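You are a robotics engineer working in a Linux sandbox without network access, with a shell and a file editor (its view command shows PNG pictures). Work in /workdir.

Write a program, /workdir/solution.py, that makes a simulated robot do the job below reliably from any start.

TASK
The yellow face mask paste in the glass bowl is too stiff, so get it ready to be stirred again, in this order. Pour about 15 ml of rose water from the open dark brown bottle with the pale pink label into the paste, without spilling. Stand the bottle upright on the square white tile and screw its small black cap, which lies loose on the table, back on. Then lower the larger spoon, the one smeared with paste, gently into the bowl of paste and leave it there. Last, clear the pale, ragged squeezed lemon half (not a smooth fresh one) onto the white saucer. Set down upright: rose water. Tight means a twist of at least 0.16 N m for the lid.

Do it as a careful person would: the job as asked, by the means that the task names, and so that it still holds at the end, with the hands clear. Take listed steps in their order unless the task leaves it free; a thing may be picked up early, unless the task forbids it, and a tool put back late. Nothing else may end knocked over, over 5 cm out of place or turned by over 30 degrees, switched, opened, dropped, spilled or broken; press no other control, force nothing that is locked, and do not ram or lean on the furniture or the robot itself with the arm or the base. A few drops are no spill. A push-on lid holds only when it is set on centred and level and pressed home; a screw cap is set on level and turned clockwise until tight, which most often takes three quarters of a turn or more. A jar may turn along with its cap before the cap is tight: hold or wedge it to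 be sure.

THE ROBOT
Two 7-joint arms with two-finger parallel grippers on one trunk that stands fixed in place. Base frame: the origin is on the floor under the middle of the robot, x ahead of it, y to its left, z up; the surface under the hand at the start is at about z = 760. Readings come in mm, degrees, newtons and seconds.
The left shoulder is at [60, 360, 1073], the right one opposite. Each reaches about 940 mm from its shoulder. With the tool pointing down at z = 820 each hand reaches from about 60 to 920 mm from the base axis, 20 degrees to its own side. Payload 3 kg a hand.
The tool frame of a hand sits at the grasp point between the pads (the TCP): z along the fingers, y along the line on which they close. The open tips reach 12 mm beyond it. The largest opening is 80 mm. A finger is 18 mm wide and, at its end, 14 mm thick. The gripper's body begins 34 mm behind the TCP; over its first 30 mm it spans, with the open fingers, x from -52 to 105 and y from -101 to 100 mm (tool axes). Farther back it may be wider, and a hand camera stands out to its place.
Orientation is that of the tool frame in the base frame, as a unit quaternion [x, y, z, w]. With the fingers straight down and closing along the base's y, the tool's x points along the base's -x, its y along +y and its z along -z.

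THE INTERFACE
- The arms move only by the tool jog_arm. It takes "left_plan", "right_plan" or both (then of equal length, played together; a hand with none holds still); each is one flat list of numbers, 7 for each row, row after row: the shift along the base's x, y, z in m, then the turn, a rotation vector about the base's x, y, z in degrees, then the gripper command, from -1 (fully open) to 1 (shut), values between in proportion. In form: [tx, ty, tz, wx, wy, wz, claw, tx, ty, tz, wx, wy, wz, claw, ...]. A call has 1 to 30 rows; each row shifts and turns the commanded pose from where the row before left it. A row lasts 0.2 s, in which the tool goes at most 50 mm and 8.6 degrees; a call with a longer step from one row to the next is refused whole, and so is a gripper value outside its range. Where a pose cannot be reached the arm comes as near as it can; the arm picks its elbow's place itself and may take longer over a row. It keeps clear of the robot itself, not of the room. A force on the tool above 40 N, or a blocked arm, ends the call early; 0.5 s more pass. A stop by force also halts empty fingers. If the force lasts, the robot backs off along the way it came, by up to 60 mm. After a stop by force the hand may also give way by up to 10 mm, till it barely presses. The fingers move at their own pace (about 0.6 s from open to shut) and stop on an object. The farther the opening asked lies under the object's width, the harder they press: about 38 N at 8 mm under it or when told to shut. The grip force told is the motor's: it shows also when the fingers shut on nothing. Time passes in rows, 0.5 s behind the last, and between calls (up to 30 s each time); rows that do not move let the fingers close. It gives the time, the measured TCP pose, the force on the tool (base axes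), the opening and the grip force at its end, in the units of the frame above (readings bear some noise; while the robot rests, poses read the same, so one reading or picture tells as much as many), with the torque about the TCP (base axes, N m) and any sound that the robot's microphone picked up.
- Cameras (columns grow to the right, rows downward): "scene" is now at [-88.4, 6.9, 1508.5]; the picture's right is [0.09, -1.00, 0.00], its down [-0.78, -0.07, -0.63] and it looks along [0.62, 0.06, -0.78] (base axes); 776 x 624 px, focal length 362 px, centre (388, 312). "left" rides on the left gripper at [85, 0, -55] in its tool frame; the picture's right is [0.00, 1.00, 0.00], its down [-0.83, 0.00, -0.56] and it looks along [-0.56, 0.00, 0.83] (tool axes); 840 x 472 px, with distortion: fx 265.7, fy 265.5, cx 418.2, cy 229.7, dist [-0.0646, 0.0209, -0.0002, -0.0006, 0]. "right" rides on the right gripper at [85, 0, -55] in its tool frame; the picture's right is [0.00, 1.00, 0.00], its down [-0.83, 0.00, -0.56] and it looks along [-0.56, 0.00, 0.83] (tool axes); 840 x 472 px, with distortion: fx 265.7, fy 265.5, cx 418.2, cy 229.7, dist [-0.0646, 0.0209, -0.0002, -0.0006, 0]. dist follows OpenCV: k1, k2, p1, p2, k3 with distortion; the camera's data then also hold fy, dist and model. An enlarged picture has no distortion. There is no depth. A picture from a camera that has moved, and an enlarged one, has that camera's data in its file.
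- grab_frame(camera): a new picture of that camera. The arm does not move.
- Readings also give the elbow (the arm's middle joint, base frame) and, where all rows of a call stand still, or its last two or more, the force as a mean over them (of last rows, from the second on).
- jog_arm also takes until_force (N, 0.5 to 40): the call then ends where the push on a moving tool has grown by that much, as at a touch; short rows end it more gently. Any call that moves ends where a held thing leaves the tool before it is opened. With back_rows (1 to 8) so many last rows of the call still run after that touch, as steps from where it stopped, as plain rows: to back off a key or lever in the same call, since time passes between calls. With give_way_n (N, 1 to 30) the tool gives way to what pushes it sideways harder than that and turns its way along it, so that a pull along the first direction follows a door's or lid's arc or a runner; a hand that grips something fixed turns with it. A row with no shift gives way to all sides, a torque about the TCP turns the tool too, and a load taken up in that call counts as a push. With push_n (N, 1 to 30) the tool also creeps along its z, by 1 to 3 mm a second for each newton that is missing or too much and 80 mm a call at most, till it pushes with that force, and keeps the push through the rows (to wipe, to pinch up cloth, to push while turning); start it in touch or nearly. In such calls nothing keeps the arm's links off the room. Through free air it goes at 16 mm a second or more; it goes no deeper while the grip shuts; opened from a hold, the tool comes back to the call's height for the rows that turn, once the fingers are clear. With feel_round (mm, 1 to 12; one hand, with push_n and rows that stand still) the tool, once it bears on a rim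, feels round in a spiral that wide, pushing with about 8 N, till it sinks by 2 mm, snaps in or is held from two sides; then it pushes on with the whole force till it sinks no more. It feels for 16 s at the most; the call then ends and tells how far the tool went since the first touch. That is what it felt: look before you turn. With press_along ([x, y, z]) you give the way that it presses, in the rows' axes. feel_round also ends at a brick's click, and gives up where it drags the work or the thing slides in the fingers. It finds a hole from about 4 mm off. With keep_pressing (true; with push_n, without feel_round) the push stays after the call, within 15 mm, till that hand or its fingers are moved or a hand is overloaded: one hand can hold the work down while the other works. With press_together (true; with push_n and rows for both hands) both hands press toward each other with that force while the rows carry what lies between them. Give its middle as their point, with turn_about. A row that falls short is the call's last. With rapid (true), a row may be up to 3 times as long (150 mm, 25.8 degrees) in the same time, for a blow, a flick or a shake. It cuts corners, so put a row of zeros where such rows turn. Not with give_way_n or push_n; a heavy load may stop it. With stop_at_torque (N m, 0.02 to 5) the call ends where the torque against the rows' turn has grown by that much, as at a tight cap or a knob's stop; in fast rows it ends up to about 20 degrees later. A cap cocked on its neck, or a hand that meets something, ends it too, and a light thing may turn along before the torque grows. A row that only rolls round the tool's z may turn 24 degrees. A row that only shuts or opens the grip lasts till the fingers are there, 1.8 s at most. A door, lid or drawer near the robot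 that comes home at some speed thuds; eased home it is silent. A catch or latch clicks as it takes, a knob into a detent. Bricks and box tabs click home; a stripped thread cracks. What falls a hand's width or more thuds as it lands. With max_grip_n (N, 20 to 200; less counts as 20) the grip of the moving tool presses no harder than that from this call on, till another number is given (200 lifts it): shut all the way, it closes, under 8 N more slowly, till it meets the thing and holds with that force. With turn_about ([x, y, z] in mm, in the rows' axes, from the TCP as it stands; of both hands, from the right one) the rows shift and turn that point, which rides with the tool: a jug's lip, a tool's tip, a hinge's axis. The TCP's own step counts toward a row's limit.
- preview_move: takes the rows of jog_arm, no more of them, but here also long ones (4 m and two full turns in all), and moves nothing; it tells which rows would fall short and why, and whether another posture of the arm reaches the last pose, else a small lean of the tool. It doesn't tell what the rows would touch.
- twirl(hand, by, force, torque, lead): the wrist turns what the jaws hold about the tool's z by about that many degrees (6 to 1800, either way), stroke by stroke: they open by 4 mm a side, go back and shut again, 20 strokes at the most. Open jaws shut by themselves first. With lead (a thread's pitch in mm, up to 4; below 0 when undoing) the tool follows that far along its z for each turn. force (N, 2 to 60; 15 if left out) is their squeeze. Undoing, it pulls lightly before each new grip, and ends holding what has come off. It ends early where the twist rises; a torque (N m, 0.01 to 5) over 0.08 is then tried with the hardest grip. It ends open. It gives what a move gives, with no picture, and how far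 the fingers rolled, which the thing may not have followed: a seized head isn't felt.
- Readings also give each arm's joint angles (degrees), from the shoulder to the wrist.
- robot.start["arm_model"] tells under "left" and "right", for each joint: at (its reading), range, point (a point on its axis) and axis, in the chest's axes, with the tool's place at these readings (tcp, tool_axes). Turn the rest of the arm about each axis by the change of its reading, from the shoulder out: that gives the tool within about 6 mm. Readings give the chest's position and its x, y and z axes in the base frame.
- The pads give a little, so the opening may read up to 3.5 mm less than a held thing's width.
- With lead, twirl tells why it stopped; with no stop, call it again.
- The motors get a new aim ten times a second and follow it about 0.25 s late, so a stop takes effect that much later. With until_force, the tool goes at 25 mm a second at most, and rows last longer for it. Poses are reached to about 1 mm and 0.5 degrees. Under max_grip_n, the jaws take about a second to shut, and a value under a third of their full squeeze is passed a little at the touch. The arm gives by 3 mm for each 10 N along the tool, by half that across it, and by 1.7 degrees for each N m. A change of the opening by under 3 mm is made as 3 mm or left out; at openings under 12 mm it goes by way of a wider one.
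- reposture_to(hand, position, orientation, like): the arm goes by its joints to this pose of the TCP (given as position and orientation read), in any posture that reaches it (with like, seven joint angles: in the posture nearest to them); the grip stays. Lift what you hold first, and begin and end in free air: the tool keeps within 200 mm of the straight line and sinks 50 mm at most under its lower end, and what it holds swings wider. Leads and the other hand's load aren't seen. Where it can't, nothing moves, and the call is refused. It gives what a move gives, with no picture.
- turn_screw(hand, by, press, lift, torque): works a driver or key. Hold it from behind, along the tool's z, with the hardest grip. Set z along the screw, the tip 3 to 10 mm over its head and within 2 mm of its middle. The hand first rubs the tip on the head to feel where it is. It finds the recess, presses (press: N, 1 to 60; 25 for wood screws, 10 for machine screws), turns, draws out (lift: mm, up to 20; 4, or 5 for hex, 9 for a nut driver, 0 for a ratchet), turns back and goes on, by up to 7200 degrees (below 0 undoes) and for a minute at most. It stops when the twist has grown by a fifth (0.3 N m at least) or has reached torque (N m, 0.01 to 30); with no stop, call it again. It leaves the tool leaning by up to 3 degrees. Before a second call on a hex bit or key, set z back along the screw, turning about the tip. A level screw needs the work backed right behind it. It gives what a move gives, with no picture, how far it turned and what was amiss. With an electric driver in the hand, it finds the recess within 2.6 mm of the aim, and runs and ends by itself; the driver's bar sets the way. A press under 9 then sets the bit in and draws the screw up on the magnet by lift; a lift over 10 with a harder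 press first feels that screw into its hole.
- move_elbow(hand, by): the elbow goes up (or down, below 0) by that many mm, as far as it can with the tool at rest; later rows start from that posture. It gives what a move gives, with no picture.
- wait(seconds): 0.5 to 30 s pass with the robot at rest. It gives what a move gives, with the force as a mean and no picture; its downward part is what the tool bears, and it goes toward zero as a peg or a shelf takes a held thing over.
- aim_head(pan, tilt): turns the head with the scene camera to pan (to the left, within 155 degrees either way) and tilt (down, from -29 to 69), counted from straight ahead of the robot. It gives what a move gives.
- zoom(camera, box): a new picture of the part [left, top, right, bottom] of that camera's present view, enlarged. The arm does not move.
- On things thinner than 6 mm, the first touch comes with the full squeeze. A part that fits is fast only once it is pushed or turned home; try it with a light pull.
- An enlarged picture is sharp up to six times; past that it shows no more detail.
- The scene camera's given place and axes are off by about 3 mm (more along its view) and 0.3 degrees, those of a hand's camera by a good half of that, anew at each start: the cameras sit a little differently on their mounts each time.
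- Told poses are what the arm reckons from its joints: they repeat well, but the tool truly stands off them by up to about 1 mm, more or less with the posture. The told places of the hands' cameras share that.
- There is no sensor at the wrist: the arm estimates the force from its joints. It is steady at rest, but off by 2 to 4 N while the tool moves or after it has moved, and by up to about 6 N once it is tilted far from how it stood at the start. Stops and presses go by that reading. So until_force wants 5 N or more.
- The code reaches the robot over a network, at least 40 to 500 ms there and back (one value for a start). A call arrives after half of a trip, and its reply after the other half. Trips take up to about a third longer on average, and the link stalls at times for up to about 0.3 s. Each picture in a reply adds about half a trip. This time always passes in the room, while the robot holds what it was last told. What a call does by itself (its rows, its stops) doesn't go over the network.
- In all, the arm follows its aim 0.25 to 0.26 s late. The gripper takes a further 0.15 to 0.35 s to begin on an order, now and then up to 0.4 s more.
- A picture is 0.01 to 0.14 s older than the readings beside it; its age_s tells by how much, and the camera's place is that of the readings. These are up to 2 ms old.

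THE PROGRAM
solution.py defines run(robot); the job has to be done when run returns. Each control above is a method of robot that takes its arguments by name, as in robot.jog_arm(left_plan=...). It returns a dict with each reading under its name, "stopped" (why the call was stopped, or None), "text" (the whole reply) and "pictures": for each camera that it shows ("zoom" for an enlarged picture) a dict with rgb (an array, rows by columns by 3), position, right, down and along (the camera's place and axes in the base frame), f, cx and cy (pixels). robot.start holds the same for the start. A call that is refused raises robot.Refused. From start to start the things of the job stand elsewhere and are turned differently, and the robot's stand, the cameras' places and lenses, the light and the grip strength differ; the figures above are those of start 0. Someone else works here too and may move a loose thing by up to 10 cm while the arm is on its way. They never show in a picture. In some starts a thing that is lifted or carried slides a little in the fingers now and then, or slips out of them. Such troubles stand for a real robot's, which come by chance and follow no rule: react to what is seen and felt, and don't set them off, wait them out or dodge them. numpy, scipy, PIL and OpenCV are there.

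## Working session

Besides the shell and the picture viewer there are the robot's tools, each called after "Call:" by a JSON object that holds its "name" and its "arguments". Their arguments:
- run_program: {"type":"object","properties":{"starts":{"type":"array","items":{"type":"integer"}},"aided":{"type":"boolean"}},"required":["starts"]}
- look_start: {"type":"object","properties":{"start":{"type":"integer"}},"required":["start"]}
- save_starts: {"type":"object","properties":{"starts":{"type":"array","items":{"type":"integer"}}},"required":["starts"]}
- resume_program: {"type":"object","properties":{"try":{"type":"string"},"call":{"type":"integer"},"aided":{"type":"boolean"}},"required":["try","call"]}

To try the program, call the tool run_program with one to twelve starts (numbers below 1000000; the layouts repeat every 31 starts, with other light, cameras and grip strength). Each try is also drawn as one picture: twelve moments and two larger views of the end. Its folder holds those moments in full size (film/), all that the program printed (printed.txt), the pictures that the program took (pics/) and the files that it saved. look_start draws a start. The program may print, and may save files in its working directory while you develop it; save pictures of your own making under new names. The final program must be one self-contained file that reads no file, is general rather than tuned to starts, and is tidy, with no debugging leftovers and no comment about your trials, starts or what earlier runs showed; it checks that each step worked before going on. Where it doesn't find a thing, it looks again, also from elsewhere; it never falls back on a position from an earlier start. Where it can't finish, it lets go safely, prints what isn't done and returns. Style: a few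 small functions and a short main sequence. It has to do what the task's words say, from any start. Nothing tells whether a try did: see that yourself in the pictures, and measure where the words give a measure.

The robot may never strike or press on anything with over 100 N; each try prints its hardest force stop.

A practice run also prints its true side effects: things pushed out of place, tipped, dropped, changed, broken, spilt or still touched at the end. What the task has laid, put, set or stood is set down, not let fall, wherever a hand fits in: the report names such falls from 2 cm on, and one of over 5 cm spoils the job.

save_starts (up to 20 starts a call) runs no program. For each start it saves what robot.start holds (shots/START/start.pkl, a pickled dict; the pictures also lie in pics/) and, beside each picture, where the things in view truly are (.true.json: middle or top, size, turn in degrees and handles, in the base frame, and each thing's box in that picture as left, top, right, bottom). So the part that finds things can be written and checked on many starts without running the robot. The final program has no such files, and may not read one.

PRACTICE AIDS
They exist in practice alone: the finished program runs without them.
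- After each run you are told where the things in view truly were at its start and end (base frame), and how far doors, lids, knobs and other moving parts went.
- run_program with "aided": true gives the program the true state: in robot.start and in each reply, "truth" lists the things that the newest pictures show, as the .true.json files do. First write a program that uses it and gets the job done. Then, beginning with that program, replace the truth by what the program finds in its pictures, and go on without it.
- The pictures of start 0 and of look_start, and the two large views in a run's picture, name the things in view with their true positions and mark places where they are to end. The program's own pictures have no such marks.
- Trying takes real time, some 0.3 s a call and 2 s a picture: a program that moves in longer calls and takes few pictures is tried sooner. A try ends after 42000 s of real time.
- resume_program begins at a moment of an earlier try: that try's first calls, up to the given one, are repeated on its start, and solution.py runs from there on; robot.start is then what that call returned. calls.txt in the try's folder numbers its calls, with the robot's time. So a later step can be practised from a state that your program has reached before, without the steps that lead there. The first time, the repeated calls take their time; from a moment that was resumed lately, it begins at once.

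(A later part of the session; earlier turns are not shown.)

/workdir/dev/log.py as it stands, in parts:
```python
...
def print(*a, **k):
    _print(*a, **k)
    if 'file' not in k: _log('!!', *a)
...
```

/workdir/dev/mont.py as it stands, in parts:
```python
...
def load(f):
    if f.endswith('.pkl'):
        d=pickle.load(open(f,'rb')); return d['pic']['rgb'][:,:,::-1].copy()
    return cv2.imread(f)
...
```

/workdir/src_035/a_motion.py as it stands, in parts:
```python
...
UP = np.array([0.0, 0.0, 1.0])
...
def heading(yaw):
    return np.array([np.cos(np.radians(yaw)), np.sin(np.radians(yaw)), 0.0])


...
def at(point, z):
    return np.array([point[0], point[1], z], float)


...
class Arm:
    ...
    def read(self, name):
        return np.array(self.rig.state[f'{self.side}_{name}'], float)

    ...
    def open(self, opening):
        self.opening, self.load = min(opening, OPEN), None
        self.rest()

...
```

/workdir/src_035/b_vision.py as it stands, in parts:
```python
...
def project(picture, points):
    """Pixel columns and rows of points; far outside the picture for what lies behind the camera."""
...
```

```bash
cd /workdir && cat src/b_vision.py src/c_rig.py
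```

```text
# ---------------------------------------------------------------- seeing

def project(picture, points):
    """Pixel columns and rows of points; far outside the picture for what lies behind the camera."""
    ray = np.asarray(points) - picture['position']
    depth = np.maximum(ray @ picture['along'], 1e-3)
    x, y = np.clip(ray @ picture['right'] / depth, -3, 3), np.clip(ray @ picture['down'] / depth, -3, 3)
    if picture.get('dist') is not None:
        k1, k2, p1, p2, k3 = picture['dist']
        r = x * x + y * y
        gain = 1 + k1 * r + k2 * r ** 2 + k3 * r ** 3
        x, y = x * gain + 2 * p1 * x * y + p2 * (r + 2 * x * x), y * gain + p1 * (r + 2 * y * y) + 2 * p2 * x * y
    return np.stack([picture['cx'] + picture['f'] * x, picture['cy'] + picture.get('fy', picture['f']) * y], -1)


def colours(picture, points, grain):
    """The colours seen at a table of points, smoothed to their spacing; zero outside the picture."""
    pixel = np.linalg.norm(points.mean((0, 1)) - picture['position']) / picture['f']
    image = cv2.GaussianBlur(picture['rgb'].astype(np.float32), (0, 0), max(0.5, 0.4 * grain / pixel))
    return cv2.remap(image, project(picture, points).astype(np.float32), None, cv2.INTER_LINEAR)


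class Map:
    """A picture laid onto level planes round a spot, so that things show in their true shape."""

    def __init__(self, picture, centre, reach, grain):
        steps = np.arange(-int(reach / grain), int(reach / grain) + 1) * grain
        self.picture, self.grain, self.floor = picture, grain, centre[2]
        self.spots = centre[0] + 1j * centre[1] + steps[:, None] + 1j * steps

    def layer(self, height, picture=None):
        level = np.full(self.spots.shape, self.floor + height)
        return colours(picture or self.picture, np.dstack([self.spots.real, self.spots.imag, level]), self.grain)

    def share(self, mask, outer, inner=0):
        """How much of a disc or ring round each spot the mask covers."""
        steps = np.arange(-int(outer / self.grain), int(outer / self.grain) + 1) * self.grain
        radius = np.hypot(steps[:, None], steps)
        ring = ((radius >= inner) & (radius <= outer)).astype(np.float32)
        return cv2.filter2D(mask.astype(np.float32), -1, ring / ring.sum()).clip(0, 1)

    def slopes(self, height):
        """How steeply the shade changes, as a multiple of the picture's grain, and which way."""
        shade = self.layer(height).mean(2)
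        inside = ndimage.binary_erosion(shade > 0, iterations=4)
        along_x, along_y = np.gradient(ndimage.gaussian_filter(np.log(shade + 8), 0.8))
        steepness = np.hypot(along_x, along_y) * inside
        return steepness / (2 * np.median(steepness[inside]) + 1e-4 if inside.any() else 1), np.arctan2(along_y, along_x)

    def edges(self, height):
        """Edge directions as doubled angles, near length 1 where an edge stands out of the grain."""
        steepness, angle = self.slopes(height)
        return ndimage.gaussian_filter(np.exp(2j * angle) * steepness ** 2 / (steepness ** 2 + 1), 0.7)

    def match(self, edges, outline):
        """For each spot, how well closed outlines laid there run along the edges."""
        normals = (np.roll(outline, 1, -1) - np.roll(outline, -1, -1)) * 1j
        cells, half = outline / self.grain, int(np.abs(outline).max() / self.grain) + 1
        kernel = np.zeros((2 * half + 1,) * 2, complex)
        np.add.at(kernel, (np.rint(cells.real).astype(int) + half, np.rint(cells.imag).astype(int) + half), normals * np.exp(1j * np.angle(normals)))
        kernel /= np.abs(normals).sum() + 1e-9
        return sum(cv2.filter2D(part(edges).astype(np.float32), -1, part(kernel), borderType=cv2.BORDER_CONSTANT)
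                   for part in (np.real, np.imag))


def yellow(view, height, least_blue=0.32, most_blue=1.0):
    """Where a layer is yellow. Pale things often burn out in an enlarged picture, so the whole one counts too."""
    red, green, blue = np.moveaxis([view.layer(height), view.layer(height, view.picture['whole'])], -1, 0)
    hue = (red > 90) & (green > 0.78 * red) & (green < 1.12 * red) & (blue < np.maximum(0.77 * green, 2 * green - 275))
    return np.any(hue & (blue >= least_blue * red) & (blue < most_blue * red), 0)


def white(rgb):
    return (rgb.min(-1) > 115) & (rgb.min(-1) > 0.8 * rgb.max(-1))


def stone(rgb):
    """The usual colour of the dark table top."""
    shade = rgb.mean(-1)
    dark = (shade > 0) & (shade < 110)
    return np.median(rgb[dark], 0) + 1 if dark.any() else np.full(3, 50.0)


def darker(rgb, ratio):
    return (rgb.mean(-1) > 0) & (rgb.mean(-1) < ratio * stone(rgb).mean())


def reddish(rgb):
    red, green, _ = np.moveaxis(ndimage.gaussian_filter(rgb, (0.7, 0.7, 0)) / stone(rgb), -1, 0)
    return ramp((red - green) / np.maximum(green, 0.7), 0.03, 0.085)


def ramp(value, low, high):
    return np.clip((value - low) / (high - low), 0, 1)


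def no_cue(_):
    return 1.0


def bottle_cue(view):
    def glass(z, radius):
        layer = view.layer(z)
        return view.share(np.maximum(reddish(layer) * darker(layer, 1.5), darker(layer, 0.5)), radius)

    body = [view.share(np.maximum(reddish(layer), ~darker(layer, 1.8)), 21) for layer in map(view.layer, (2, 35))]
    return ramp(np.prod(body, 0) * (glass(66, 20) * glass(80, 14) * glass(103, 13)) ** 0.5, 0, 0.4)


def dim_cue(view):
    return ramp(view.share(darker(view.layer(13), 2), 14), 0.4, 0.7)


def cap_cue(view):
    """A small dark patch full of edges, in calm surroundings."""
    dark, busy = darker(view.layer(13), 1.5), view.slopes(13)[0] > 2
    return ramp(view.share(dark, 24), 0.68, 1) * ramp(view.share(busy, 22) - view.share(busy, 48, 34), 0, 0.7)


def bowl_cue(view):
    return ramp(view.share(yellow(view, 15), 30), 0.05, 0.25)


def glass_cue(view):
    return (1 - bowl_cue(view)) * (1 - tile_cue(view))


def tile_cue(view):
    return ramp(view.share(white(view.layer(7)), 46), 0.2, 0.6)


def saucer_cue(view):
    return ramp(view.share(white(view.layer(15)), 68), 0.2, 0.6)


def spoon_cue(view):
    paste = yellow(view, 7)
    return ramp(view.share(paste, 16), 0.1, 0.3) * ramp(view.share(paste, 40, 30), 0.3, 0.1)


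def lemon_cue(view):
    """A pale lump of the right size, without the deep yellow of fresh peel."""
    pale, fresh = yellow(view, 16), yellow(view, 16, 0, 0.3)
    lump = view.share(pale, 27) * ramp(view.share(pale, 20), 0.6, 0.9) * ramp(view.share(pale, 44, 36), 0.4, 0.1)
    return lump * ramp(view.share(fresh, 36), 0.12, 0.05)


def polygon(*corners):
    return np.concatenate([np.linspace(a, b, int(2 * abs(b - a)) + 1, endpoint=False) for a, b in zip(corners, corners[1:] + corners[:1])])


CIRCLE = np.exp(2j * np.pi * np.arange(360) / 360)
SPOON_HEAD = 27 * CIRCLE.real + 17j * CIRCLE.imag * (1 - 0.12 * CIRCLE.real)


class Kind(namedtuple('Kind', 'radius height level outline symmetry cue grain least')):
    """A thing's size; its outline at some level and the turn that repeats it; its colour cue; search grain and least score."""

    @property
    def extent(self):
        return self.radius + 15 if self.outline is None else max(self.radius, np.abs(self.outline).max())

    def outlines(self, yaw):
        return [] if self.outline is None else [self.outline * np.exp(1j * np.radians(yaw))]


THINGS = {
    'bottle': Kind(22, 103, 103, 12.5 * CIRCLE, 0, bottle_cue, 1, 0.4),
    'cap': Kind(19, 33, 13, None, 0, cap_cue, 1.5, 0.4),
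    'bowl': Kind(57, 48, 47, 55.5 * CIRCLE, 0, bowl_cue, 2, 0.42),
    'empty bowl': Kind(57, 48, 47, 55.5 * CIRCLE, 0, glass_cue, 2, 0.4),
    'tile': Kind(62, 7, 6, polygon(50 + 50j, -50 + 50j, -50 - 50j, 50 - 50j), 90, tile_cue, 3, 0.6),
    'saucer': Kind(75, 20, 18, 74 * CIRCLE, 0, saucer_cue, 3, 0.6),
    'spoon': Kind(18, 14, 9, polygon(*SPOON_HEAD[190::10], *SPOON_HEAD[:171:10], -60 + 3j, -148 + 6.5j, -148 - 6.5j, -60 - 3j), 360, spoon_cue, 3, 0.45),
    'lemon': Kind(30, 32, 16, None, 0, lemon_cue, 2, 0.68),
}
HANDLE = Kind(7, 4, 2, polygon(3j, -87 + 6.5j, -87 - 6.5j, -3j), 360, no_cue, 1, 0.35)
Sight = namedtuple('Sight', 'place yaw score tilt', defaults=[0])


def search(picture, kind, centre, reach, grain, yaws, taken=(), outlines=None):
    """The best place and turn for a kind of thing within reach of centre, outside the taken posts. A function may give its outlines for each yaw."""
    view = Map(picture, centre, reach + kind.extent + 25, grain)
    cue = kind.cue(view) * (np.abs(view.spots - complex(*centre[:2])) <= reach)
    for x, y, radius, _ in taken:
        cue *= np.abs(view.spots - complex(x, y)) > radius
    edges, best = view.edges(kind.level), Sight(centre, 0, -1)
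    for yaw in yaws:
        score = cue * np.min([view.match(edges, outline) for outline in (outlines or kind.outlines)(yaw)], 0, initial=1)
        if score.max() > best.score:
            peak = view.spots.flat[score.argmax()]
            weight = np.maximum(score - 0.85 * score.max() + 1e-9, 0) * (np.abs(view.spots - peak) < 4 * grain)
            spot = (view.spots * weight).sum() / weight.sum()
            best = Sight(np.array([spot.real, spot.imag, centre[2]]), yaw, float(score.max()))
    return best


def detect(picture, name, centre, reach, taken=()):
    """Searches coarsely, then finely round the best find."""
    kind = THINGS[name]
    rough = search(picture, kind, centre, reach, kind.grain, np.arange(0, kind.symmetry + 1, 4), taken)
    yaws = rough.yaw + np.arange(-3, 4) if kind.symmetry else [0]
    return search(picture, kind, rough.place, 4 * kind.grain, kind.grain / 2, yaws, taken)


def cap_face(picture, place, yaw):
    """The rim of the cap's end that faces the camera, and that end's normal. The cap lies along yaw, or stands if that is None."""
    middle, axis = (place + 10 * UP, UP) if yaw is None else (place + 16.5 * UP, heading(yaw))
    eye = picture['position'] - middle
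    axis = np.copysign(1, axis @ eye) * axis
    across = unit(np.cross(eye, axis))
    return middle + 10 * axis + 16.2 * (np.outer(CIRCLE.real, across) + np.outer(CIRCLE.imag, np.cross(axis, across)))[::10], axis


def detect_cap(picture, place):
    """Tells also whether the cap stands as it should (tilt 0), lies with its black hollow toward yaw (90) or is upside down (180)."""
    def outlines(yaw):
        rim, axis = cap_face(picture, place, yaw)
        rays, eye = np.array([rim, rim - 20 * axis]) - picture['position'], picture['position'] - place - kind.level * UP
        near, far = np.float32(eye - rays * eye[2] / rays[..., 2:])[..., :2].clip(-80, 80)
        return [polygon(*points @ (1, 1j)) for points in (near, cv2.convexHull(np.vstack([near, far]))[:, 0])]

    kind = THINGS['cap']._replace(cue=dim_cue)
    for reach, grain in ((25, 0.7), (4, 0.4)):
        place, yaw, score, _ = search(picture, kind, place, reach, grain, [None, *range(0, 180, 5)], outlines=outlines)
    rim, axis = cap_face(picture, place, yaw)
    shade = np.percentile(colours(picture, np.linspace(rim.mean(0), rim, 17)[10:14], 1).mean(2), 20)
    hollow = axis if shade < 0.25 * stone(Map(picture, place, 50, 2).layer(0)).mean() else -axis
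    return Sight(place, bearing(hollow), score, round(90 + 90 * hollow[2]))


def fit(picture, centre, outlines, reach, grain, span):
    """The place in space of level outlines near centre, and their score; their apparent size tells their height."""
    view = Map(picture, centre, reach + span * np.abs(outlines).max() + 10 * grain, grain)
    edges, near, finds = view.edges(0), np.abs(view.spots - complex(*centre[:2])) < reach, []
    for scale in np.geomspace(1 / span, span, 41):
        score = near * view.match(edges, scale * np.array(outlines))
        weight = np.maximum(score - 0.9 * score.max(), 0) + 1e-12
        finds.append((score.max(), scale, (view.spots * weight).sum() / weight.sum()))
    score, scale, spot = np.array(finds).T
    weight = np.maximum(score.real - 0.85 * score.real.max(), 1e-12) * (np.abs(np.arange(41) - score.real.argmax()) <= 3)
    spot, scale = np.average(spot, weights=weight), np.average(scale.real, weights=weight)
    seen = np.array([spot.real, spot.imag, centre[2]])
    return picture['position'] + (seen - picture['position']) / scale, score.real.max()


def reframed(picture, origin, axes):
    """The picture with its camera's data told in another frame."""
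    return dict(picture, position=(picture['position'] - origin) @ axes, **{key: picture[key] @ axes for key in ('right', 'down', 'along')})


def mounting_error(picture):
    """How far a hand's camera sits from its told place, in the tool's frame, as the open fingers in its picture show."""
    side = polygon(38.6 - 14.8j, 47.6 - 5.8j, 48.3 - 5.8j, 48.3 + 9.4j, 53.2 + 9.4j, 53.2 - 5.8j, 54.8 - 5.8j, 65.5 - 21.5j)
    true = np.array([0, -1.1, 10.9])
    seen, score = fit(reframed(picture, 0, np.eye(3)[:, [1, 2, 0]]), true, [side, -side.conj()], 8, 0.4, 1.1)
    return np.roll(true - seen, 1) * (score > 0.3)


def liquid_depth(picture, mouth):
    """How far under the mouth the grey water meets the dark far wall; not a number if that is not seen."""
    depths = np.arange(30, 100, 0.1)
    rays = np.array([heading(bearing(mouth - picture['position']) + a) for a in range(-40, 41)])
    wall = ndimage.gaussian_filter(colours(picture, mouth + 19.25 * rays[:, None] - depths[:, None] * UP, 0.1).mean(2), 2)
    water = np.median(wall[:, -40:])
    edges = [depths[dry][-1] for dry in wall < 0.65 * water if dry.any()]
    return np.median(edges) if len(edges) > 30 and water > 30 else np.nan


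def obstacles(pictures, known):
    """Posts for the other things on the table: columns that look unlike stone in every picture."""
    views = [Map(picture, MIDDLE, 900, 10) for picture in pictures]
    spots = views[0].spots
    inner = np.abs(spots - complex(*MIDDLE[:2])) < 250

    def plain(view, z):
        tint = view.layer(z) / stone(view.layer(0)[inner])
        return (tint.min(2) > 0) & (tint.max(2) < 1.5)

    labels, _ = ndimage.label(ndimage.binary_opening(plain(views[0], 0), np.ones((7, 7))))
    top = np.uint8(labels == np.bincount(labels[inner & (labels > 0)], minlength=1).argmax())
    solid = ndimage.binary_erosion(cv2.fillConvexPoly(top, cv2.boxPoints(cv2.minAreaRect(cv2.findNonZero(top))).astype(np.int32), 1), iterations=3)
    for x, y, radius, _ in known:
        solid &= np.abs(spots - complex(x, y)) > radius + 25
    heights = np.zeros(spots.shape)
    for z in range(30, 110, 10):
        solid &= ~ndimage.binary_erosion(np.any([plain(view, z) for view in views], 0))
        heights[solid] = z + 5
    heights = ndimage.maximum_filter(ndimage.grey_opening(heights, 3), 2)[::2, ::2]
    return [(spot.real, spot.imag, 10, TABLE + z) for spot, z in zip(spots[::2, ::2].flat, heights.flat) if z]


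# ---------------------------------------------------------------- robot and table

Option = namedtuple('Option', 'arm route cost', defaults=[0])


def footprint(name, sight):
    """Posts (x, y, radius, top) that cover a thing."""
    stations, kind = np.arange(0, 150, 20) if name == 'spoon' else [0], THINGS[name]
    return [(*(sight.place - back * heading(sight.yaw))[:2], kind.radius, sight.place[2] + kind.height) for back in stations]


class Rig:
    """The robot with its latest readings, and what it has seen on the table."""

    def __init__(self, robot):
        self.robot, self.state, self.frames = robot, dict(robot.start), {}
        self.arms = self.left, self.right = Arm(self, 'left'), Arm(self, 'right')
        self.loose, self.seen, self.fixed, self.doubted = list(THINGS), {}, [], []
        self.floors, self.goal_depth = dict.fromkeys(THINGS, TABLE), None

    def call(self, control, **arguments):
        reply = getattr(self.robot, control)(**arguments)
        self.state.update(reply)
        if 'camera' not in arguments:
            self.frames = {}
        return reply

    def photo(self, camera, box=None):
        """A new picture, or the enlarged part of one, with a hand camera's place put right."""
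        reply = self.call('zoom', camera=camera, box=box) if box else self.call('grab_frame', camera=camera)
        picture = reply['pictures']['zoom' if box else camera]
        if camera == 'scene':
            return picture
        arm = getattr(self, camera)
        return dict(picture, position=picture['position'] + arm.pose[1] @ arm.camera_error)

    def frame(self, camera):
        """A camera's whole picture, taken since the last move."""
        if camera not in self.frames:
            self.frames[camera] = self.photo(camera)
        return self.frames[camera]

    def zoom(self, camera, centre, radius, height=0):
        """An enlarged picture of an upright cylinder, as far as the camera sees it."""
        whole = self.frame(camera)
        ring = centre + radius * np.array([heading(yaw) for yaw in range(0, 360, 15)])
        pixels = project(whole, np.vstack([ring, ring + height * UP])).clip(0, whole['rgb'].shape[1::-1])
        box = [int(v) for v in (*pixels.min(0), *pixels.max(0))]
        return dict(self.photo(camera, box) if np.ptp(pixels, axis=0).min() > 12 else whole, whole=whole)

    def inspect(self, name, camera, place):
        """A close look for a thing at a place."""
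        kind, place = THINGS[name], at(place, self.floors[name])
        picture = self.zoom(camera, place, kind.extent + 30, kind.height)
        return detect_cap(picture, place) if name == 'cap' else detect(picture, name, place, 25)

    def lookalikes(self, name, eye):
        """Posts over what could be taken for a thing: the paste in the bowl, or the bottle's neck as it appears against the table."""
        if name == 'cap' and 'bottle' in self.seen:
            foot = self.seen['bottle'].place
            return [(*(foot + (foot - eye) * z / max(eye[2] - foot[2] - z, 1))[:2], 26, 0) for z in range(0, 101, 10)]
        return self.posts_of('bowl') if name in ('lemon', 'spoon', 'empty bowl') else []

    def scan(self, name, camera, centre, reach, picture=None):
        """Looks over an area, then closely at its likeliest spots: the thing's sight, or None."""
        kind, best = THINGS[name], None
        picture = picture or self.zoom(camera, centre, reach + kind.extent, kind.height)
        taken = self.lookalikes(name, picture['position'])
        for _ in range(4):
            guess = detect(picture, name, at(centre, self.floors[name]), reach, taken)
            sight = self.inspect(name, camera, guess.place) if guess.score > 0.1 else guess
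            if sight.score > (best.score if best else kind.least):
                best = sight
            if sight.score > kind.least + 0.18:
                break
            taken.append((*guess.place[:2], max(kind.radius, 30), 0))
        return best

    def locate(self, name, camera):
        """Sees a thing again: where it was, even if half hidden, or as far off as someone may have put it."""
        place, yaw, _, tilt = self.seen.pop(name)
        sight = self.inspect(name, camera, place)
        if sight.score < THINGS[name].least * (0.55 if apart(sight.place, place) < 4 else 1):
            sight = self.scan(name, camera, place, 130)
        if not sight:
            raise Trouble(f'the {name} is no longer to be seen where it was')
        if tilt == sight.tilt == 90:  # from above, the two ends of a lying cap look alike
            sight = sight._replace(yaw=yaw + wrapped(2 * (sight.yaw - yaw)) / 2)
        self.seen[name] = sight
        return sight

    def confirm(self, name, camera):
        """Makes sure at the last moment that a thing's outline is still in its place, unless the hand has proved to hide it there."""
        kind, (place, yaw, *_) = THINGS[name]._replace(cue=no_cue), self.seen[name]
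        sight = search(self.zoom(camera, place, kind.extent + 25, kind.height), kind, place, 25, 1, [yaw])
        if (sight.score < 0.33 or apart(sight.place, place) > 10) and all(apart(place, old) > 5 for old in self.doubted):
            self.doubted.append(place)
            raise Trouble(f'the {name} seems to have been moved')

    def posts_of(self, name):
        return footprint(name, self.seen[name]) if name in self.seen else []

    def posts(self, *but):
        return self.fixed + [post for name in self.seen if name not in but for post in self.posts_of(name)]

    def settle(self, *names):
        """From now on these things are only obstacles."""
        for name in names:
            self.fixed += self.posts_of(name)
            self.seen.pop(name, None)
            self.loose.remove(name)

    def choose(self, options, posts, opening):
        """The option with the most room, less its cost, that the robot's own preview confirms."""
        rated = []
        for arm in {option.arm for option in options}:
            own = [option for option in options if option.arm is arm]
            rated += zip(arm.foresee([option.route for option in own], posts, opening)[0], own)
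        rated.sort(key=lambda pair: pair[1].cost - pair[0] if pair[0] > 0.2 else 2 - pair[0])
        for rating, option in rated[:15]:
            if rating > -0.3 and option.arm.reaches(option.route):
                return option
        raise Blocked('there is no free way for the hand')


def survey(rig, *needed):
    """Finds the loose things from the head; the hands' cameras then search the table for needed ones that it misses."""
    for arm in rig.arms:
        arm.go_home()
    rig.call('aim_head', pan=0, tilt=48)
    picture = rig.zoom('scene', MIDDLE, 480)
    for name in rig.loose:
        sight = rig.scan(name, 'scene', MIDDLE, 560, picture)
        if sight and not (name in rig.seen and apart(sight.place, rig.seen[name].place) < 35):
            rig.seen[name] = sight
    if not rig.fixed:
        rig.fixed = obstacles([rig.frame(camera) for camera in ('scene', 'left', 'right')], rig.posts())
    for name in needed:
        if name not in rig.seen:
            rig.seen[name] = hunt(rig, name)


def hunt(rig, name):
    """Searches the table part by part, each from above with the nearer hand's camera."""
    for x, y in ((-180, -100), (-180, 100), (120, -100), (120, 100), (0, -300), (0, 300)):
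        arm, place = rig.left if y > 0 else rig.right, MIDDLE + (x, y, 0)
        yaws = bearing(arm.home[0] - place) + np.arange(-45, 46, 15)
        lookouts = [Option(arm, [(at(place + 200 * heading(yaw), TABLE + 300), aim(yaw, 90))]) for yaw in yaws]
        arm.go(rig.choose(lookouts, rig.posts(), OPEN).route[0], speed=45, swing=8)
        sight = rig.scan(name, arm.side, place, 220)
        arm.go_home()
        if sight:
            return sight
    raise Trouble(f'the {name} is nowhere to be seen')


def approach(rig, name, plan, looks):
    """Follows a plan's route for its first poses, looking at the thing from each and planning anew if it has been moved.

    Tells the arm and the rest of the route, fitted to the last look.
    """
    for _ in range(4):
        arm, route, _ = plan(rig.seen[name])
        for i in range(looks):
            arm.move(route[i], speed=20) if i else arm.go(route[0])
            before, now = rig.seen[name], rig.locate(name, arm.side)
            turn = wrapped(now.yaw - before.yaw) if name == 'spoon' or now.tilt == 90 else 0
            if apart(before.place, now.place) > (15 if i else 30) or abs(turn) > 12 or now.tilt != before.tilt:
                arm.move(*route[:i][::-1], raised(route[0]), speed=20)
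                break
            route = [turned(shifted(pose, now.place - before.place), spin(UP, turn), now.place) for pose in route]
        else:
            return arm, route[looks:]
    raise Trouble(f'the {name} does not stay put')
```

```bash
cd /workdir && ls; ls tries 2>/dev/null | tail -30; cat dev/p.sh; cat dev/log.py; cat dev/r1.py; cat dev/edit.py
```

```text
__pycache__
build.sh
dev
m1.png
m2.png
m3.png
pics
runs
shots
solution.py
src
src_026
src_035
start0
p () 
{ 
    awk -v a=$2 -v b=$3 '{n=substr($2,2)+0} n>=a && n<=b' runs/$1/log.txt | sed -E 's/\.0\b//g; s/ +/ /g' | cut -c1-${4:-140}
}


# ======== development logging (not part of the final program)
import pickle as _pk, time as _time, traceback as _tb
np.set_printoptions(precision=1, suppress=True, linewidth=220)
_NAMES = {'bottle': 'rose water bottle', 'bowl': 'glass mixing bowl', 'tile': 'white test tile', 'spoon': 'dessert spoon',
          'lemon': 'squeezed lemon half', 'saucer': 'saucer', 'cap': 'cap', 'empty bowl': 'empty glass bowl'}
_G = {'n': 0, 'pic': None, 'truth': {}, 'f': open('log.txt', 'w'), 'rig': None, 'ncall': 0, 'fresh': set()}
def _log(*a):
    r = _G['rig']
    print('%6.1f #%d' % (r.state['t'] if r else 0, _G['ncall']), *a, file=_G['f'], flush=True)
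_print = print
def print(*a, **k):
    _print(*a, **k)
    if 'file' not in k: _log('!!', *a)
def _true(name):
    return _G['truth'].get(_NAMES[name])
def _short(t): return t and '%s yaw %s tilt %s z %s' % (t['centre'], t.get('yaw'), t.get('tilt'), t.get('foot_top_z'))
_call = Rig.call
def _c(self, control, **kw):
    _G['rig'] = self; _G['ncall'] += 1
    o = _call(self, control, **kw)
    if control == 'wait' and kw['seconds'] == 5 and self.right.load:
        a = self.right; ax = a.pose[1] @ a.load.origin[1][2]; _log('TILT %.2f' % np.degrees(np.arccos(ax[2])), 'roll %.0f' % np.degrees(np.arcsin(a.pose[1][2, 1])), 'F', a.read('gripper_force'))
    if o.get('stopped'): _log('stopped', control, o['stopped'][:150])
    for l in o['text'].split('\n'):
        if any(w in l for w in ('sound', 'heard', 'fall short')): _log('   ', control, l[:170])
    if o.get('pictures'):
        _G['pic'] = list(o['pictures'].values())[0]; _G['n'] += 1
    _G['fresh'] = set()
    for t in o.get('truth') or []:
        n = t['name']
        if n == 'lid':
            if abs(t['size'][0] - 33) > 3: continue
            n = 'cap'
        if n == 'fresh lemon half': continue
        old = _G['truth'].get(n); _G['truth'][n] = t; _G['fresh'].add(n)
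        held = [a for a in (self.left, self.right) if a.opening == 0 and np.linalg.norm(a.pose[0] - t['centre']) < 75]
        if held and n in ('rose water bottle', 'cap', 'dessert spoon', 'squeezed lemon half'):
            a = min(held, key=lambda a: np.linalg.norm(a.pose[0] - t['centre'])); p, R = a.pose
            rel = (np.array(t['centre']) - p) @ R
            last = _G.get('rel' + n)
            if last is None or np.linalg.norm(rel - last) > 2.0:
                _log('   in hand', a.side, n, rel, 'tilt', t.get('tilt'), 'pitch %.1f' % np.degrees(np.arctan2(-R[2, 2], R[2, 0])), 'w', a.width); _G['rel' + n] = rel
        elif old and np.linalg.norm(np.array(old['centre']) - t['centre']) > 2.5:
            _log('   MOVED', n, old['centre'], '->', _short(t)); _G.pop('rel' + n, None)
    return o
Rig.call = _c
def _save(tag, **extra):
    f = '%03d_%s.pkl' % (_G['ncall'], tag.replace(' ', '_'))
    _pk.dump({'pic': _G['pic'], 'truth': dict(_G['truth']), 'state': {k: v for k, v in _G['rig'].state.items() if k not in ('pictures', 'truth')}, **extra}, open(f, 'wb'))
def _cam(picture): return 'scene' if picture['position'][2] > 1400 else min(_G['rig'].arms, key=lambda a: np.linalg.norm(a.pose[0] + a.pose[1] @ (85, 0, -55) - picture['position'])).side
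_detect = detect
def detect(picture, name, centre, reach, taken=()):
    s = _detect(picture, name, centre, reach, taken); t = _true(name); e = ''; _G['pic'] = picture
    if t:
        true = np.array(t['centre'], float) + (61 * heading(t['yaw']) if name == 'spoon' else 0)
        e = 'err %s' % (s.place - true)[:2] + (' dyaw %.0f' % ((s.yaw - t['yaw'] + 180) % 360 - 180) if name == 'spoon' else '')
    cam = _cam(picture)
    _log('see', name, cam, 'reach', reach, s.place[:2], '%.2f' % s.score, e, 'LOW' if s.score < THINGS[name].least else '')
    if reach < 200 or name == 'cap' and not taken: _save(f'{name}_{cam}' + 'big' * (reach > 25), name=name, centre=centre, reach=reach, sight=tuple(s))
    return s
_search = search
def search(picture, kind, *a, **k):
    s = _search(picture, kind, *a, **k)
    if kind is HANDLE: _log('HANDLE', s.place, s.yaw, '%.2f' % s.score); _G['pic'] = picture; _save('handle')
    elif kind.cue is no_cue:
        n = 'spoon' if kind.symmetry else 'bowl'; _log('CONFIRM %s%.2f/%.0f' % (n[:3], s.score, apart(s.place, a[0]))); _G['pic'] = picture; _save('confirm' + n, centre=a[0], yaw=s.yaw)
    return s
_fit = fit
def fit(picture, centre, outlines, *a):
    c, s = _fit(picture, centre, outlines, *a)
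    if _G['rig'] is None:
        _log('camera error', (centre - c)[[2, 0, 1]], '%.2f' % s); return c, s
    _G['pic'] = picture; t = _true('bottle' if len(outlines) == 2 else 'cap')
    _log('mouth' if len(outlines) == 2 else 'captop', c, '%.2f' % s, 'guess', centre, 'true', _short(t)); _save('ring', centre=centre, outlines=outlines, found=c)
    return c, s
_ld = liquid_depth
def liquid_depth(picture, mouth):
    d = _ld(picture, mouth); _log('DEPTH', d and round(d, 2)); _save('depth', mouth=mouth); return d
_choose = Rig.choose
def _ch(self, options, posts, opening):
    t = _time.process_time(); o = _choose(self, options, posts, opening)
    r = o.arm.foresee([o.route], posts, opening)[0][0]
    _log('choose', len(options), o.arm.side, 'rating %.2f cost %.2f' % (r, o.cost), 'yaw %.0f pitch %.0f' % (bearing(o.route[-1][1][:, 1]) + 90, np.degrees(np.arctan2(-o.route[-1][1][2, 2], o.route[-1][1][2, 0]))), '%.1fs' % (_time.process_time() - t))
    return o
Rig.choose = _ch
def _wrap(name, show=lambda a, r: ''):
    f = globals()[name]
    def g(*a, **k):
        r = f(*a, **k); _log(name, show(a, r)); return r
    globals()[name] = g
_wrap('tilt_bottle', lambda a, r: 'ANGLE %.1f mouth %s' % (a[2], a[1]))
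_wrap('stroke', lambda a, r: 'angle %d twist %.2f cap %s bottle %s' % (a[2], r, _short(_true('cap')), _short(_true('bottle'))))
_wrap('release', lambda a, r: '%s %s' % (a[0].side, a[0].pose[0]))
_lift = lift
def lift(rig, arm, name, *a):
    _lift(rig, arm, name, *a)
    if name == 'spoon': _G['pic'] = rig.frame(arm.side); _save('held', side=arm.side)
_shut = Arm.shut
def _sh(self, *a):
    try: return _shut(self, *a)
    finally: _log('shut', self.side, self.width, self.read('gripper_force'))
Arm.shut = _sh
for _i, _s in enumerate(STEPS):
    def _g(rig, k=_s.name, f=_s.action):
        _log('==== STEP', k); f(rig); _log('==== done', k)
    STEPS[_i] = _s._replace(action=_g)
_dc = detect_cap
def detect_cap(picture, place):
    s = _dc(picture, place); t = _true('cap'); _G['pic'] = picture; cam = _cam(picture)
    _log('see cap', cam, 'reach 25', s.place[:2], '%.2f' % s.score, t and 'err %s' % (s.place - t['centre'])[:2], 'tilt', s.tilt, 'true', t and t['tilt'], 'yaw %.0f' % s.yaw)
    _save(f'cap_{cam}', name='cap', centre=place, reach=25, sight=tuple(s)); return s
_run = run
def run(robot):
    try: _run(robot)
    except Exception:
        _log(_tb.format_exc()); _print('CRASH', _tb.format_exc()[-120:])
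    finally:
        r = _G['rig']; r.zoom('scene', MIDDLE, 400); _save('end')
        _log('END', {n: _short(_true(n)) for n in ('bottle', 'cap', 'tile', 'spoon', 'bowl', 'lemon', 'saucer')})
import pickle,sys,glob
for f in ('a_motion','b_vision'): exec(open(f'/workdir/src/{f}.py').read())
out=[]
for f in sys.argv[1:]:
    d=pickle.load(open('runs/'+f+'_ring.pkl','rb')); p=d['pic']; c=d['found']; r=abs(d['outlines'][-1][0])
    im=(255*(p['rgb']/255.)**0.6).astype(np.uint8)[...,::-1].copy(); print(f,im.shape,np.round(p['position']-c,1))
    for u in project(p,np.array([c+r*heading(a) for a in range(0,360,10)])): cv2.circle(im,tuple(int(x) for x in u),2,(0,0,255),-1)
    k=min(500/im.shape[1],400/im.shape[0]); im=cv2.resize(im,None,fx=k,fy=k,interpolation=cv2.INTER_AREA); o=np.zeros((400,500,3),np.uint8); o[:im.shape[0],:im.shape[1]]=im; out.append(o)
while len(out)%3: out.append(out[0]*0)
cv2.imwrite('m1.png',np.vstack([np.hstack(out[i:i+3]) for i in range(0,len(out),3)]))
A, B, C, D = ('/workdir/src/%s.py' % n for n in ('a_motion', 'b_vision', 'c_rig', 'd_steps'))
def sub(path, old, new):
    s = open(path).read(); assert s.count(old) == 1, (path, old, s.count(old)); open(path, 'w').write(s.replace(old, new))
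def swap(path, a, b, new):
    s = open(path).read(); i = s.index(a); j = s.index(b, i) if b else len(s); open(path, 'w').write(s[:i] + new + s[j:])
```

```bash
cd /workdir && . dev/p.sh; p 035_start146 150 240 210
```

```text
 242 #152 see bottle right reach 25 [ 525.2 -310.5] 0.52 err [ 12.2 -15.5] 
 245.4 #155 mouth [ 521.2 -305.9 864.8] 0.47 guess [ 525.3 -310.6 870. ] true [513, -295, 818] yaw -146 tilt 0 z [767, 870]
 250.6 #157 in hand right rose water bottle [12.8 -0.8 6.9] tilt 0 pitch 21.9 w 42
 250.6 #157 shut right 42 31
 250.6 #159 mouth [ 514.9 -299.2 854.3] 0.49 guess [ 521.5 -306. 862.7] true [512, -296, 819] yaw -146 tilt 0 z [767, 870]
 250.6 #160 choose 324 left rating 0.59 cost -0.72 yaw -40 pitch 40 3.8s
 266.2 #164 see cap left reach 25 [438.3 -38.8] 0.58 err [-1.7 1.2] tilt 0 true 0 yaw -180
 270.1 #167 see cap left reach 25 [438.6 -39.3] 0.52 err [-1.4 0.7] tilt 0 true 0 yaw -180
 276.3 #169 in hand left cap [-4.2 -0.2 5.9] tilt 0 pitch 40.1 w 32
 276.3 #169 shut left 32 23.1
 278.4 #171 choose 9 left rating 0.93 cost 0.00 yaw -70 pitch 40 0.2s
 286.4 #173 in hand right rose water bottle [10. -0.4 0.6] tilt 33 pitch 21.6 w 41.2
 286.4 #175 captop [ 516.2 -299.2 879.2] 0.85 guess [ 514.9 -299.2 877.3] true [516, -299, 870] yaw 60 tilt 0 z [860, 880]
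 293.5 #180 captop [ 514.9 -298.3 876.1] 0.83 guess [ 515. -298.2 875.5] true [515, -299, 867] yaw 61 tilt 0 z [857, 877]
 309 #184 captop [ 506.7 -292.3 868.4] 0.82 guess [ 506.9 -292.2 868.5] true [507, -293, 859] yaw 58 tilt 1 z [849, 870]
 313.5 #188 captop [ 515.8 -300.7 879.3] 0.86 guess [ 514.9 -299.2 877.3] true [516, -301, 870] yaw 60 tilt 1 z [860, 880]
 320.8 #193 captop [ 514.4 -298.3 876.3] 0.85 guess [ 513.7 -298.2 876.1] true [515, -299, 867] yaw 60 tilt 0 z [857, 877]
 325.2 #194 stopped jog_arm stopped in row 11 (left hand): it sank and bears again, or is held from two sides; the commanded pose is now the measured one
 326.6 #197 captop [ 512. -295.2 871.9] 0.82 guess [ 511.9 -295.4 872.1] true [512, -296, 863] yaw 60 tilt 1 z [853, 873]
 330.9 #201 captop [ 515.8 -300.1 877.9] 0.84 guess [ 514.9 -299.2 877.3] true [516, -300, 868] yaw 60 tilt 1 z [858, 879]
 337.9 #206 captop [ 515.1 -299.2 875.9] 0.84 guess [ 514.4 -299.3 875.7] true [515, -299, 866] yaw 60 tilt 0 z [856, 876]
 354.9 #210 captop [ 509.4 -290.6 867.5] 0.82 guess [ 509.2 -291.4 867.3] true [510, -291, 859] yaw 58 tilt 1 z [848, 869]
 359.6 #214 captop [ 515.4 -300.2 877.5] 0.82 guess [ 514.9 -299.2 877.3] true [516, -300, 868] yaw 60 tilt 1 z [858, 879]
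 366.6 #219 captop [ 515.2 -299. 875.6] 0.84 guess [ 514.9 -298.8 875.1] true [515, -299, 866] yaw 60 tilt 0 z [856, 876]
 375.2 #220 stopped jog_arm stopped in row 12 (left hand): it sank and bears again, or is held from two sides; the commanded pose is now the measured one
 376.5 #223 captop [ 509.7 -295.3 870.1] 0.82 guess [ 509.3 -295.2 870.2] true [510, -296, 861] yaw 60 tilt 2 z [851, 872]
 379.4 #224 !! Trying to screw the cap on: the cap does not go onto the neck
 390 #227 stopped jog_arm stopped in row 21 (left hand): the force on the tool changed by as much as was asked; the commanded pose now lies on the row's line, as far along as t
 393.3 #229 release left [384.4 -18.4 824.7]
 399 #233 MOVED rose water bottle [517, -304, 818] -> [532, -330, 789] yaw -140 tilt 90 z [766, 811]
 399 #233 release right [ 565.6 -358.2 837.1]
 403.8 #237 release left [330.5 0.1 872.8]
```

```bash
cd /workdir && . dev/p.sh; p 035_start146 118 156 200; ls runs/035_start146 | tr '\n' ' ' | cut -c1-3000; grep -h "see bottle" runs/03[345]_*/log.txt | grep -v "reach 560" | awk '{print}' | wc -l
```

```text
 191 #120 mouth [ 513.3 -294.9 869.9] 0.58 guess [ 513.4 -294.7 869.9] true [513, -295, 818] yaw -146 tilt 0 z [767, 870]
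 195.1 #122 release right [ 470.4 -242.2 846. ]
 196.4 #125 see tile right reach 25 [ 513.6 -294.1] 0.81 err [-0.4 0.9] 
 196.4 #125 ==== done stand the bottle on the tile
 196.4 #125 ==== STEP screw the cap on
 205.9 #130 see bottle scene reach 560 [ 491.9 -280.5] 0.45 err [-21.1 14.5] 
 205.9 #131 see bottle scene reach 25 [ 492. -283.2] 0.62 err [-21. 11.8] 
 205.9 #131 see cap scene reach 560 [424.7 -36.8] 0.62 err [-15.3 3.2] 
 205.9 #132 see cap scene reach 25 [436.8 -37.4] 0.81 err [-3.2 2.6] tilt 0 true 0 yaw -180
 205.9 #132 see bowl scene reach 560 [683.8 -77.5] 0.77 err [-1.2 3.5] 
 205.9 #133 see bowl scene reach 25 [682.9 -77.8] 0.82 err [-2.1 3.2] 
 205.9 #133 see empty bowl scene reach 560 [625.9 430. ] 0.49 err [0.9 5. ] 
 205.9 #134 see empty bowl scene reach 25 [624.7 429.4] 0.63 err [-0.3 4.4] 
 205.9 #134 see saucer scene reach 560 [626.9 232.8] 0.96 err [-2.1 3.8] 
 205.9 #135 see saucer scene reach 25 [626. 232.1] 0.98 err [-3. 3.1] 
 205.9 #135 see spoon scene reach 560 [314.9 87.4] 0.87 err [-1.9 3.6] dyaw 0 
 205.9 #136 see spoon scene reach 25 [315.2 86.3] 0.87 err [-1.6 2.5] dyaw 1 
 205.9 #136 see lemon scene reach 560 [618.2 81.2] 1.00 err [0.2 6.2] 
 205.9 #137 see lemon scene reach 25 [618.4 80.8] 1.00 err [0.4 5.8] 
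 205.9 #138 choose 4 right rating 0.85 cost 0.26 yaw 130 pitch 22 0.1s
 230.9 #141 see bottle right reach 25 [ 513.2 -295.2] 0.57 err [ 0.2 -0.2] 
 233.9 #144 see bottle right reach 25 [ 525.7 -310.9] 0.53 err [ 12.7 -15.9] 
 236.9 #146 choose 4 right rating 0.45 cost 0.26 yaw 130 pitch 22 0.1s
 239.2 #149 see bottle right reach 25 [ 522.1 -305.2] 0.64 err [ 9.1 -10.2] 
 242 #152 see bottle right reach 25 [ 525.2 -310.5] 0.52 err [ 12.2 -15.5] 
 245.4 #155 mouth [ 521.2 -305.9 864.8] 0.47 guess [ 525.3 -310.6 870. ] true [513, -295, 818] yaw -146 tilt 0 z [767, 870]
008_bottle_scene.pkl 009_cap_scene.pkl 010_bowl_scene.pkl 011_empty_bowl_scene.pkl 012_tile_scene.pkl 013_saucer_scene.pkl 014_spoon_scene.pkl 015_lemon_scene.pkl 022_bottle_right.pkl 025_bottle_right.pkl 028_ring.pkl 032_ring.pkl 033_depth.pkl 034_depth.pkl 035_depth.pkl 039_ring.pkl 042_ring.pkl 045_ring.pkl 049_bowl_right.pkl 052_confirmbowl.pkl 061_ring.pkl 065_ring.pkl 066_depth.pkl 067_depth.pkl 068_depth.pkl 072_ring.pkl 075_ring.pkl 078_ring.pkl 082_bowl_right.pkl 085_confirmbowl.pkl 094_ring.pkl 098_ring.pkl 099_depth.pkl 100_depth.pkl 101_depth.pkl 105_ring.pkl 108_ring.pkl 111_ring.pkl 115_tile_right.pkl 120_ring.pkl 125_tile_right.pkl 131_bottle_scene.pkl 132_cap_scene.pkl 133_bowl_scene.pkl 134_empty_bowl_scene.pkl 135_saucer_scene.pkl 136_spoon_scene.pkl 137_lemon_scene.pkl 141_bottle_right.pkl 144_bottle_right.pkl 149_bottle_right.pkl 152_bottle_right.pkl 155_ring.pkl 159_ring.pkl 164_cap_left.pkl 167_cap_left.pkl 175_ring.pkl 180_ring.pkl 184_ring.pkl 188_ring.pkl 193_ring.pkl 197_ring.pkl 201_ring.pkl 206_ring.pkl 210_ring.pkl 214_ring.pkl 219_ring.pkl 223_ring.pkl 251_bottle_scene.pkl 252_cap_scene.pkl 253_bowl_scene.pkl 254_empty_bowl_scene.pkl 255_saucer_scene.pkl 256_spoon_scene.pkl 257_lemon_scene.pkl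 261_bottle_right.pkl 262_bottle_rightbig.pkl 263_bottle_right.pkl 263_bottle_rightbig.pkl 278_bottle_scene.pkl 279_cap_scene.pkl 280_bowl_scene.pkl 281_empty_bowl_scene.pkl 282_saucer_scene.pkl 283_spoon_scene.pkl 284_lemon_scene.pkl 288_cap_right.pkl 291_cap_right.pkl 305_bottle_scene.pkl 306_cap_scene.pkl 307_bowl_scene.pkl 308_empty_bowl_scene.pkl 309_saucer_scene.pkl 310_spoon_scene.pkl 311_lemon_scene.pkl 323_bottle_scene.pkl 324_cap_scene.pkl 325_bowl_scene.pkl 326_empty_bowl_scene.pkl 327_saucer_scene.pkl 328_spoon_scene.pkl 329_lemon_scene.pkl 333_cap_right.pkl 336_cap_right.pkl 355_bottle_scene.pkl 356_cap_scene.pkl 357_bowl_scene.pkl 358_empty_bowl_scene.pkl 359_saucer_scene.pkl 360_spoon_scene.pkl 361_lemon_scene.pkl 373_bottle_scene.pkl 374_cap_scene.pkl 375_bowl_scene.pkl 376_empty_bowl_scene.pkl 377_saucer_scene.pkl 378_spoon_scene.pkl 379_lemon_scene.pkl 383_cap_right.pkl 386_cap_right.pkl 402_bottle_scene.pkl 403_cap_scene.pkl 404_bowl_scene.pkl 405_empty_bowl_scene.pkl 406_saucer_scene.pkl 407_spoon_scene.pkl 408_lemon_scene.pkl 420_bottle_scene.pkl 421_cap_scene.pkl 422_bowl_scene.pkl 423_empty_bowl_scene.pkl 424_saucer_scene.pkl 425_spoon_scene.pkl 426_lemon_scene.pkl 430_cap_right.pkl 433_cap_right.pkl 447_bottle_scene.pkl 448_cap_scene.pkl 449_bowl_scene.pkl 450_empty_bowl_scene.pkl 451_empty_bowl_scene.pkl 452_empty_bowl_scene.pkl 453_empty_bowl_scene.pkl 454_saucer_scene.pkl 455_spoon_scene.pkl 456_lemon_scene.pkl 468_bottle_scene.pkl 469_cap_scene.pkl 470_bowl_scene.pkl 471_empty_bowl_scene.pkl 472_empty_bowl_scene.pkl 473_empty_bowl_scene.pkl 474_empty_bowl_scene.pkl 475_saucer_scene.pkl 476_spoon_scene.pkl 477_lemon_scene.pkl 481_cap_right.pkl 484_cap_right.pkl 498_bottle_scene.pkl 499_cap_scene.pkl 50
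520
```

```bash
cd /workdir && cat > dev/b9.py <<'E'
import pickle,sys,glob
for f in ('a_motion','b_vision'): exec(open(f'/workdir/src/{f}.py').read())
out=[]
for f in sys.argv[1:]:
    f=glob.glob('runs/'+f+'_*.pkl')[0]
    d=pickle.load(open(f,'rb')); p=d['pic']; t=d['truth']['rose water bottle']
    im=(255*(p['rgb']/255.)**0.7).astype(np.uint8)[...,::-1].copy()
    top=at(t['centre'],t['foot_top_z'][1])
    c=d['found'] if 'found' in d else d['sight'][0]+103*UP
    print(f,im.shape,np.round(p['position']-top,1))
    for q,col in ((c,(0,0,255)),(top,(0,255,0))):
        for u in project(p,np.array([q+12.5*heading(a) for a in range(0,360,20)])): cv2.circle(im,tuple(int(x) for x in u),2,col,-1)
    k=min(500/im.shape[1],500/im.shape[0]); im=cv2.resize(im,None,fx=k,fy=k,interpolation=cv2.INTER_AREA); o=np.zeros((500,500,3),np.uint8); o[:im.shape[0],:im.shape[1]]=im; out.append(o)
while len(out)%3: out.append(out[0]*0)
cv2.imwrite('m1.png',np.vstack([np.hstack(out[i:i+3]) for i in range(0,len(out),3)]))
E
python3 dev/b9.py 035_start146/131 035_start146/141 035_start146/144 035_start146/149 035_start146/155 035_start146/159
```

```text
runs/035_start146/131_bottle_scene.pkl (624, 776, 3) [-598.2  294.8  642.9]
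runs/035_start146/141_bottle_right.pkl (475, 840, 3) [ 58.7 -72.3 189.3]
runs/035_start146/144_bottle_right.pkl (475, 840, 3) [ 57.7 -71.2  78. ]
runs/035_start146/149_bottle_right.pkl (475, 840, 3) [ 71.3 -87.  188.1]
runs/035_start146/155_ring.pkl (475, 840, 3) [ 22.1 -29.7  48.2]
runs/035_start146/159_ring.pkl (475, 840, 3) [ 19.6 -24.5  40.8]
```

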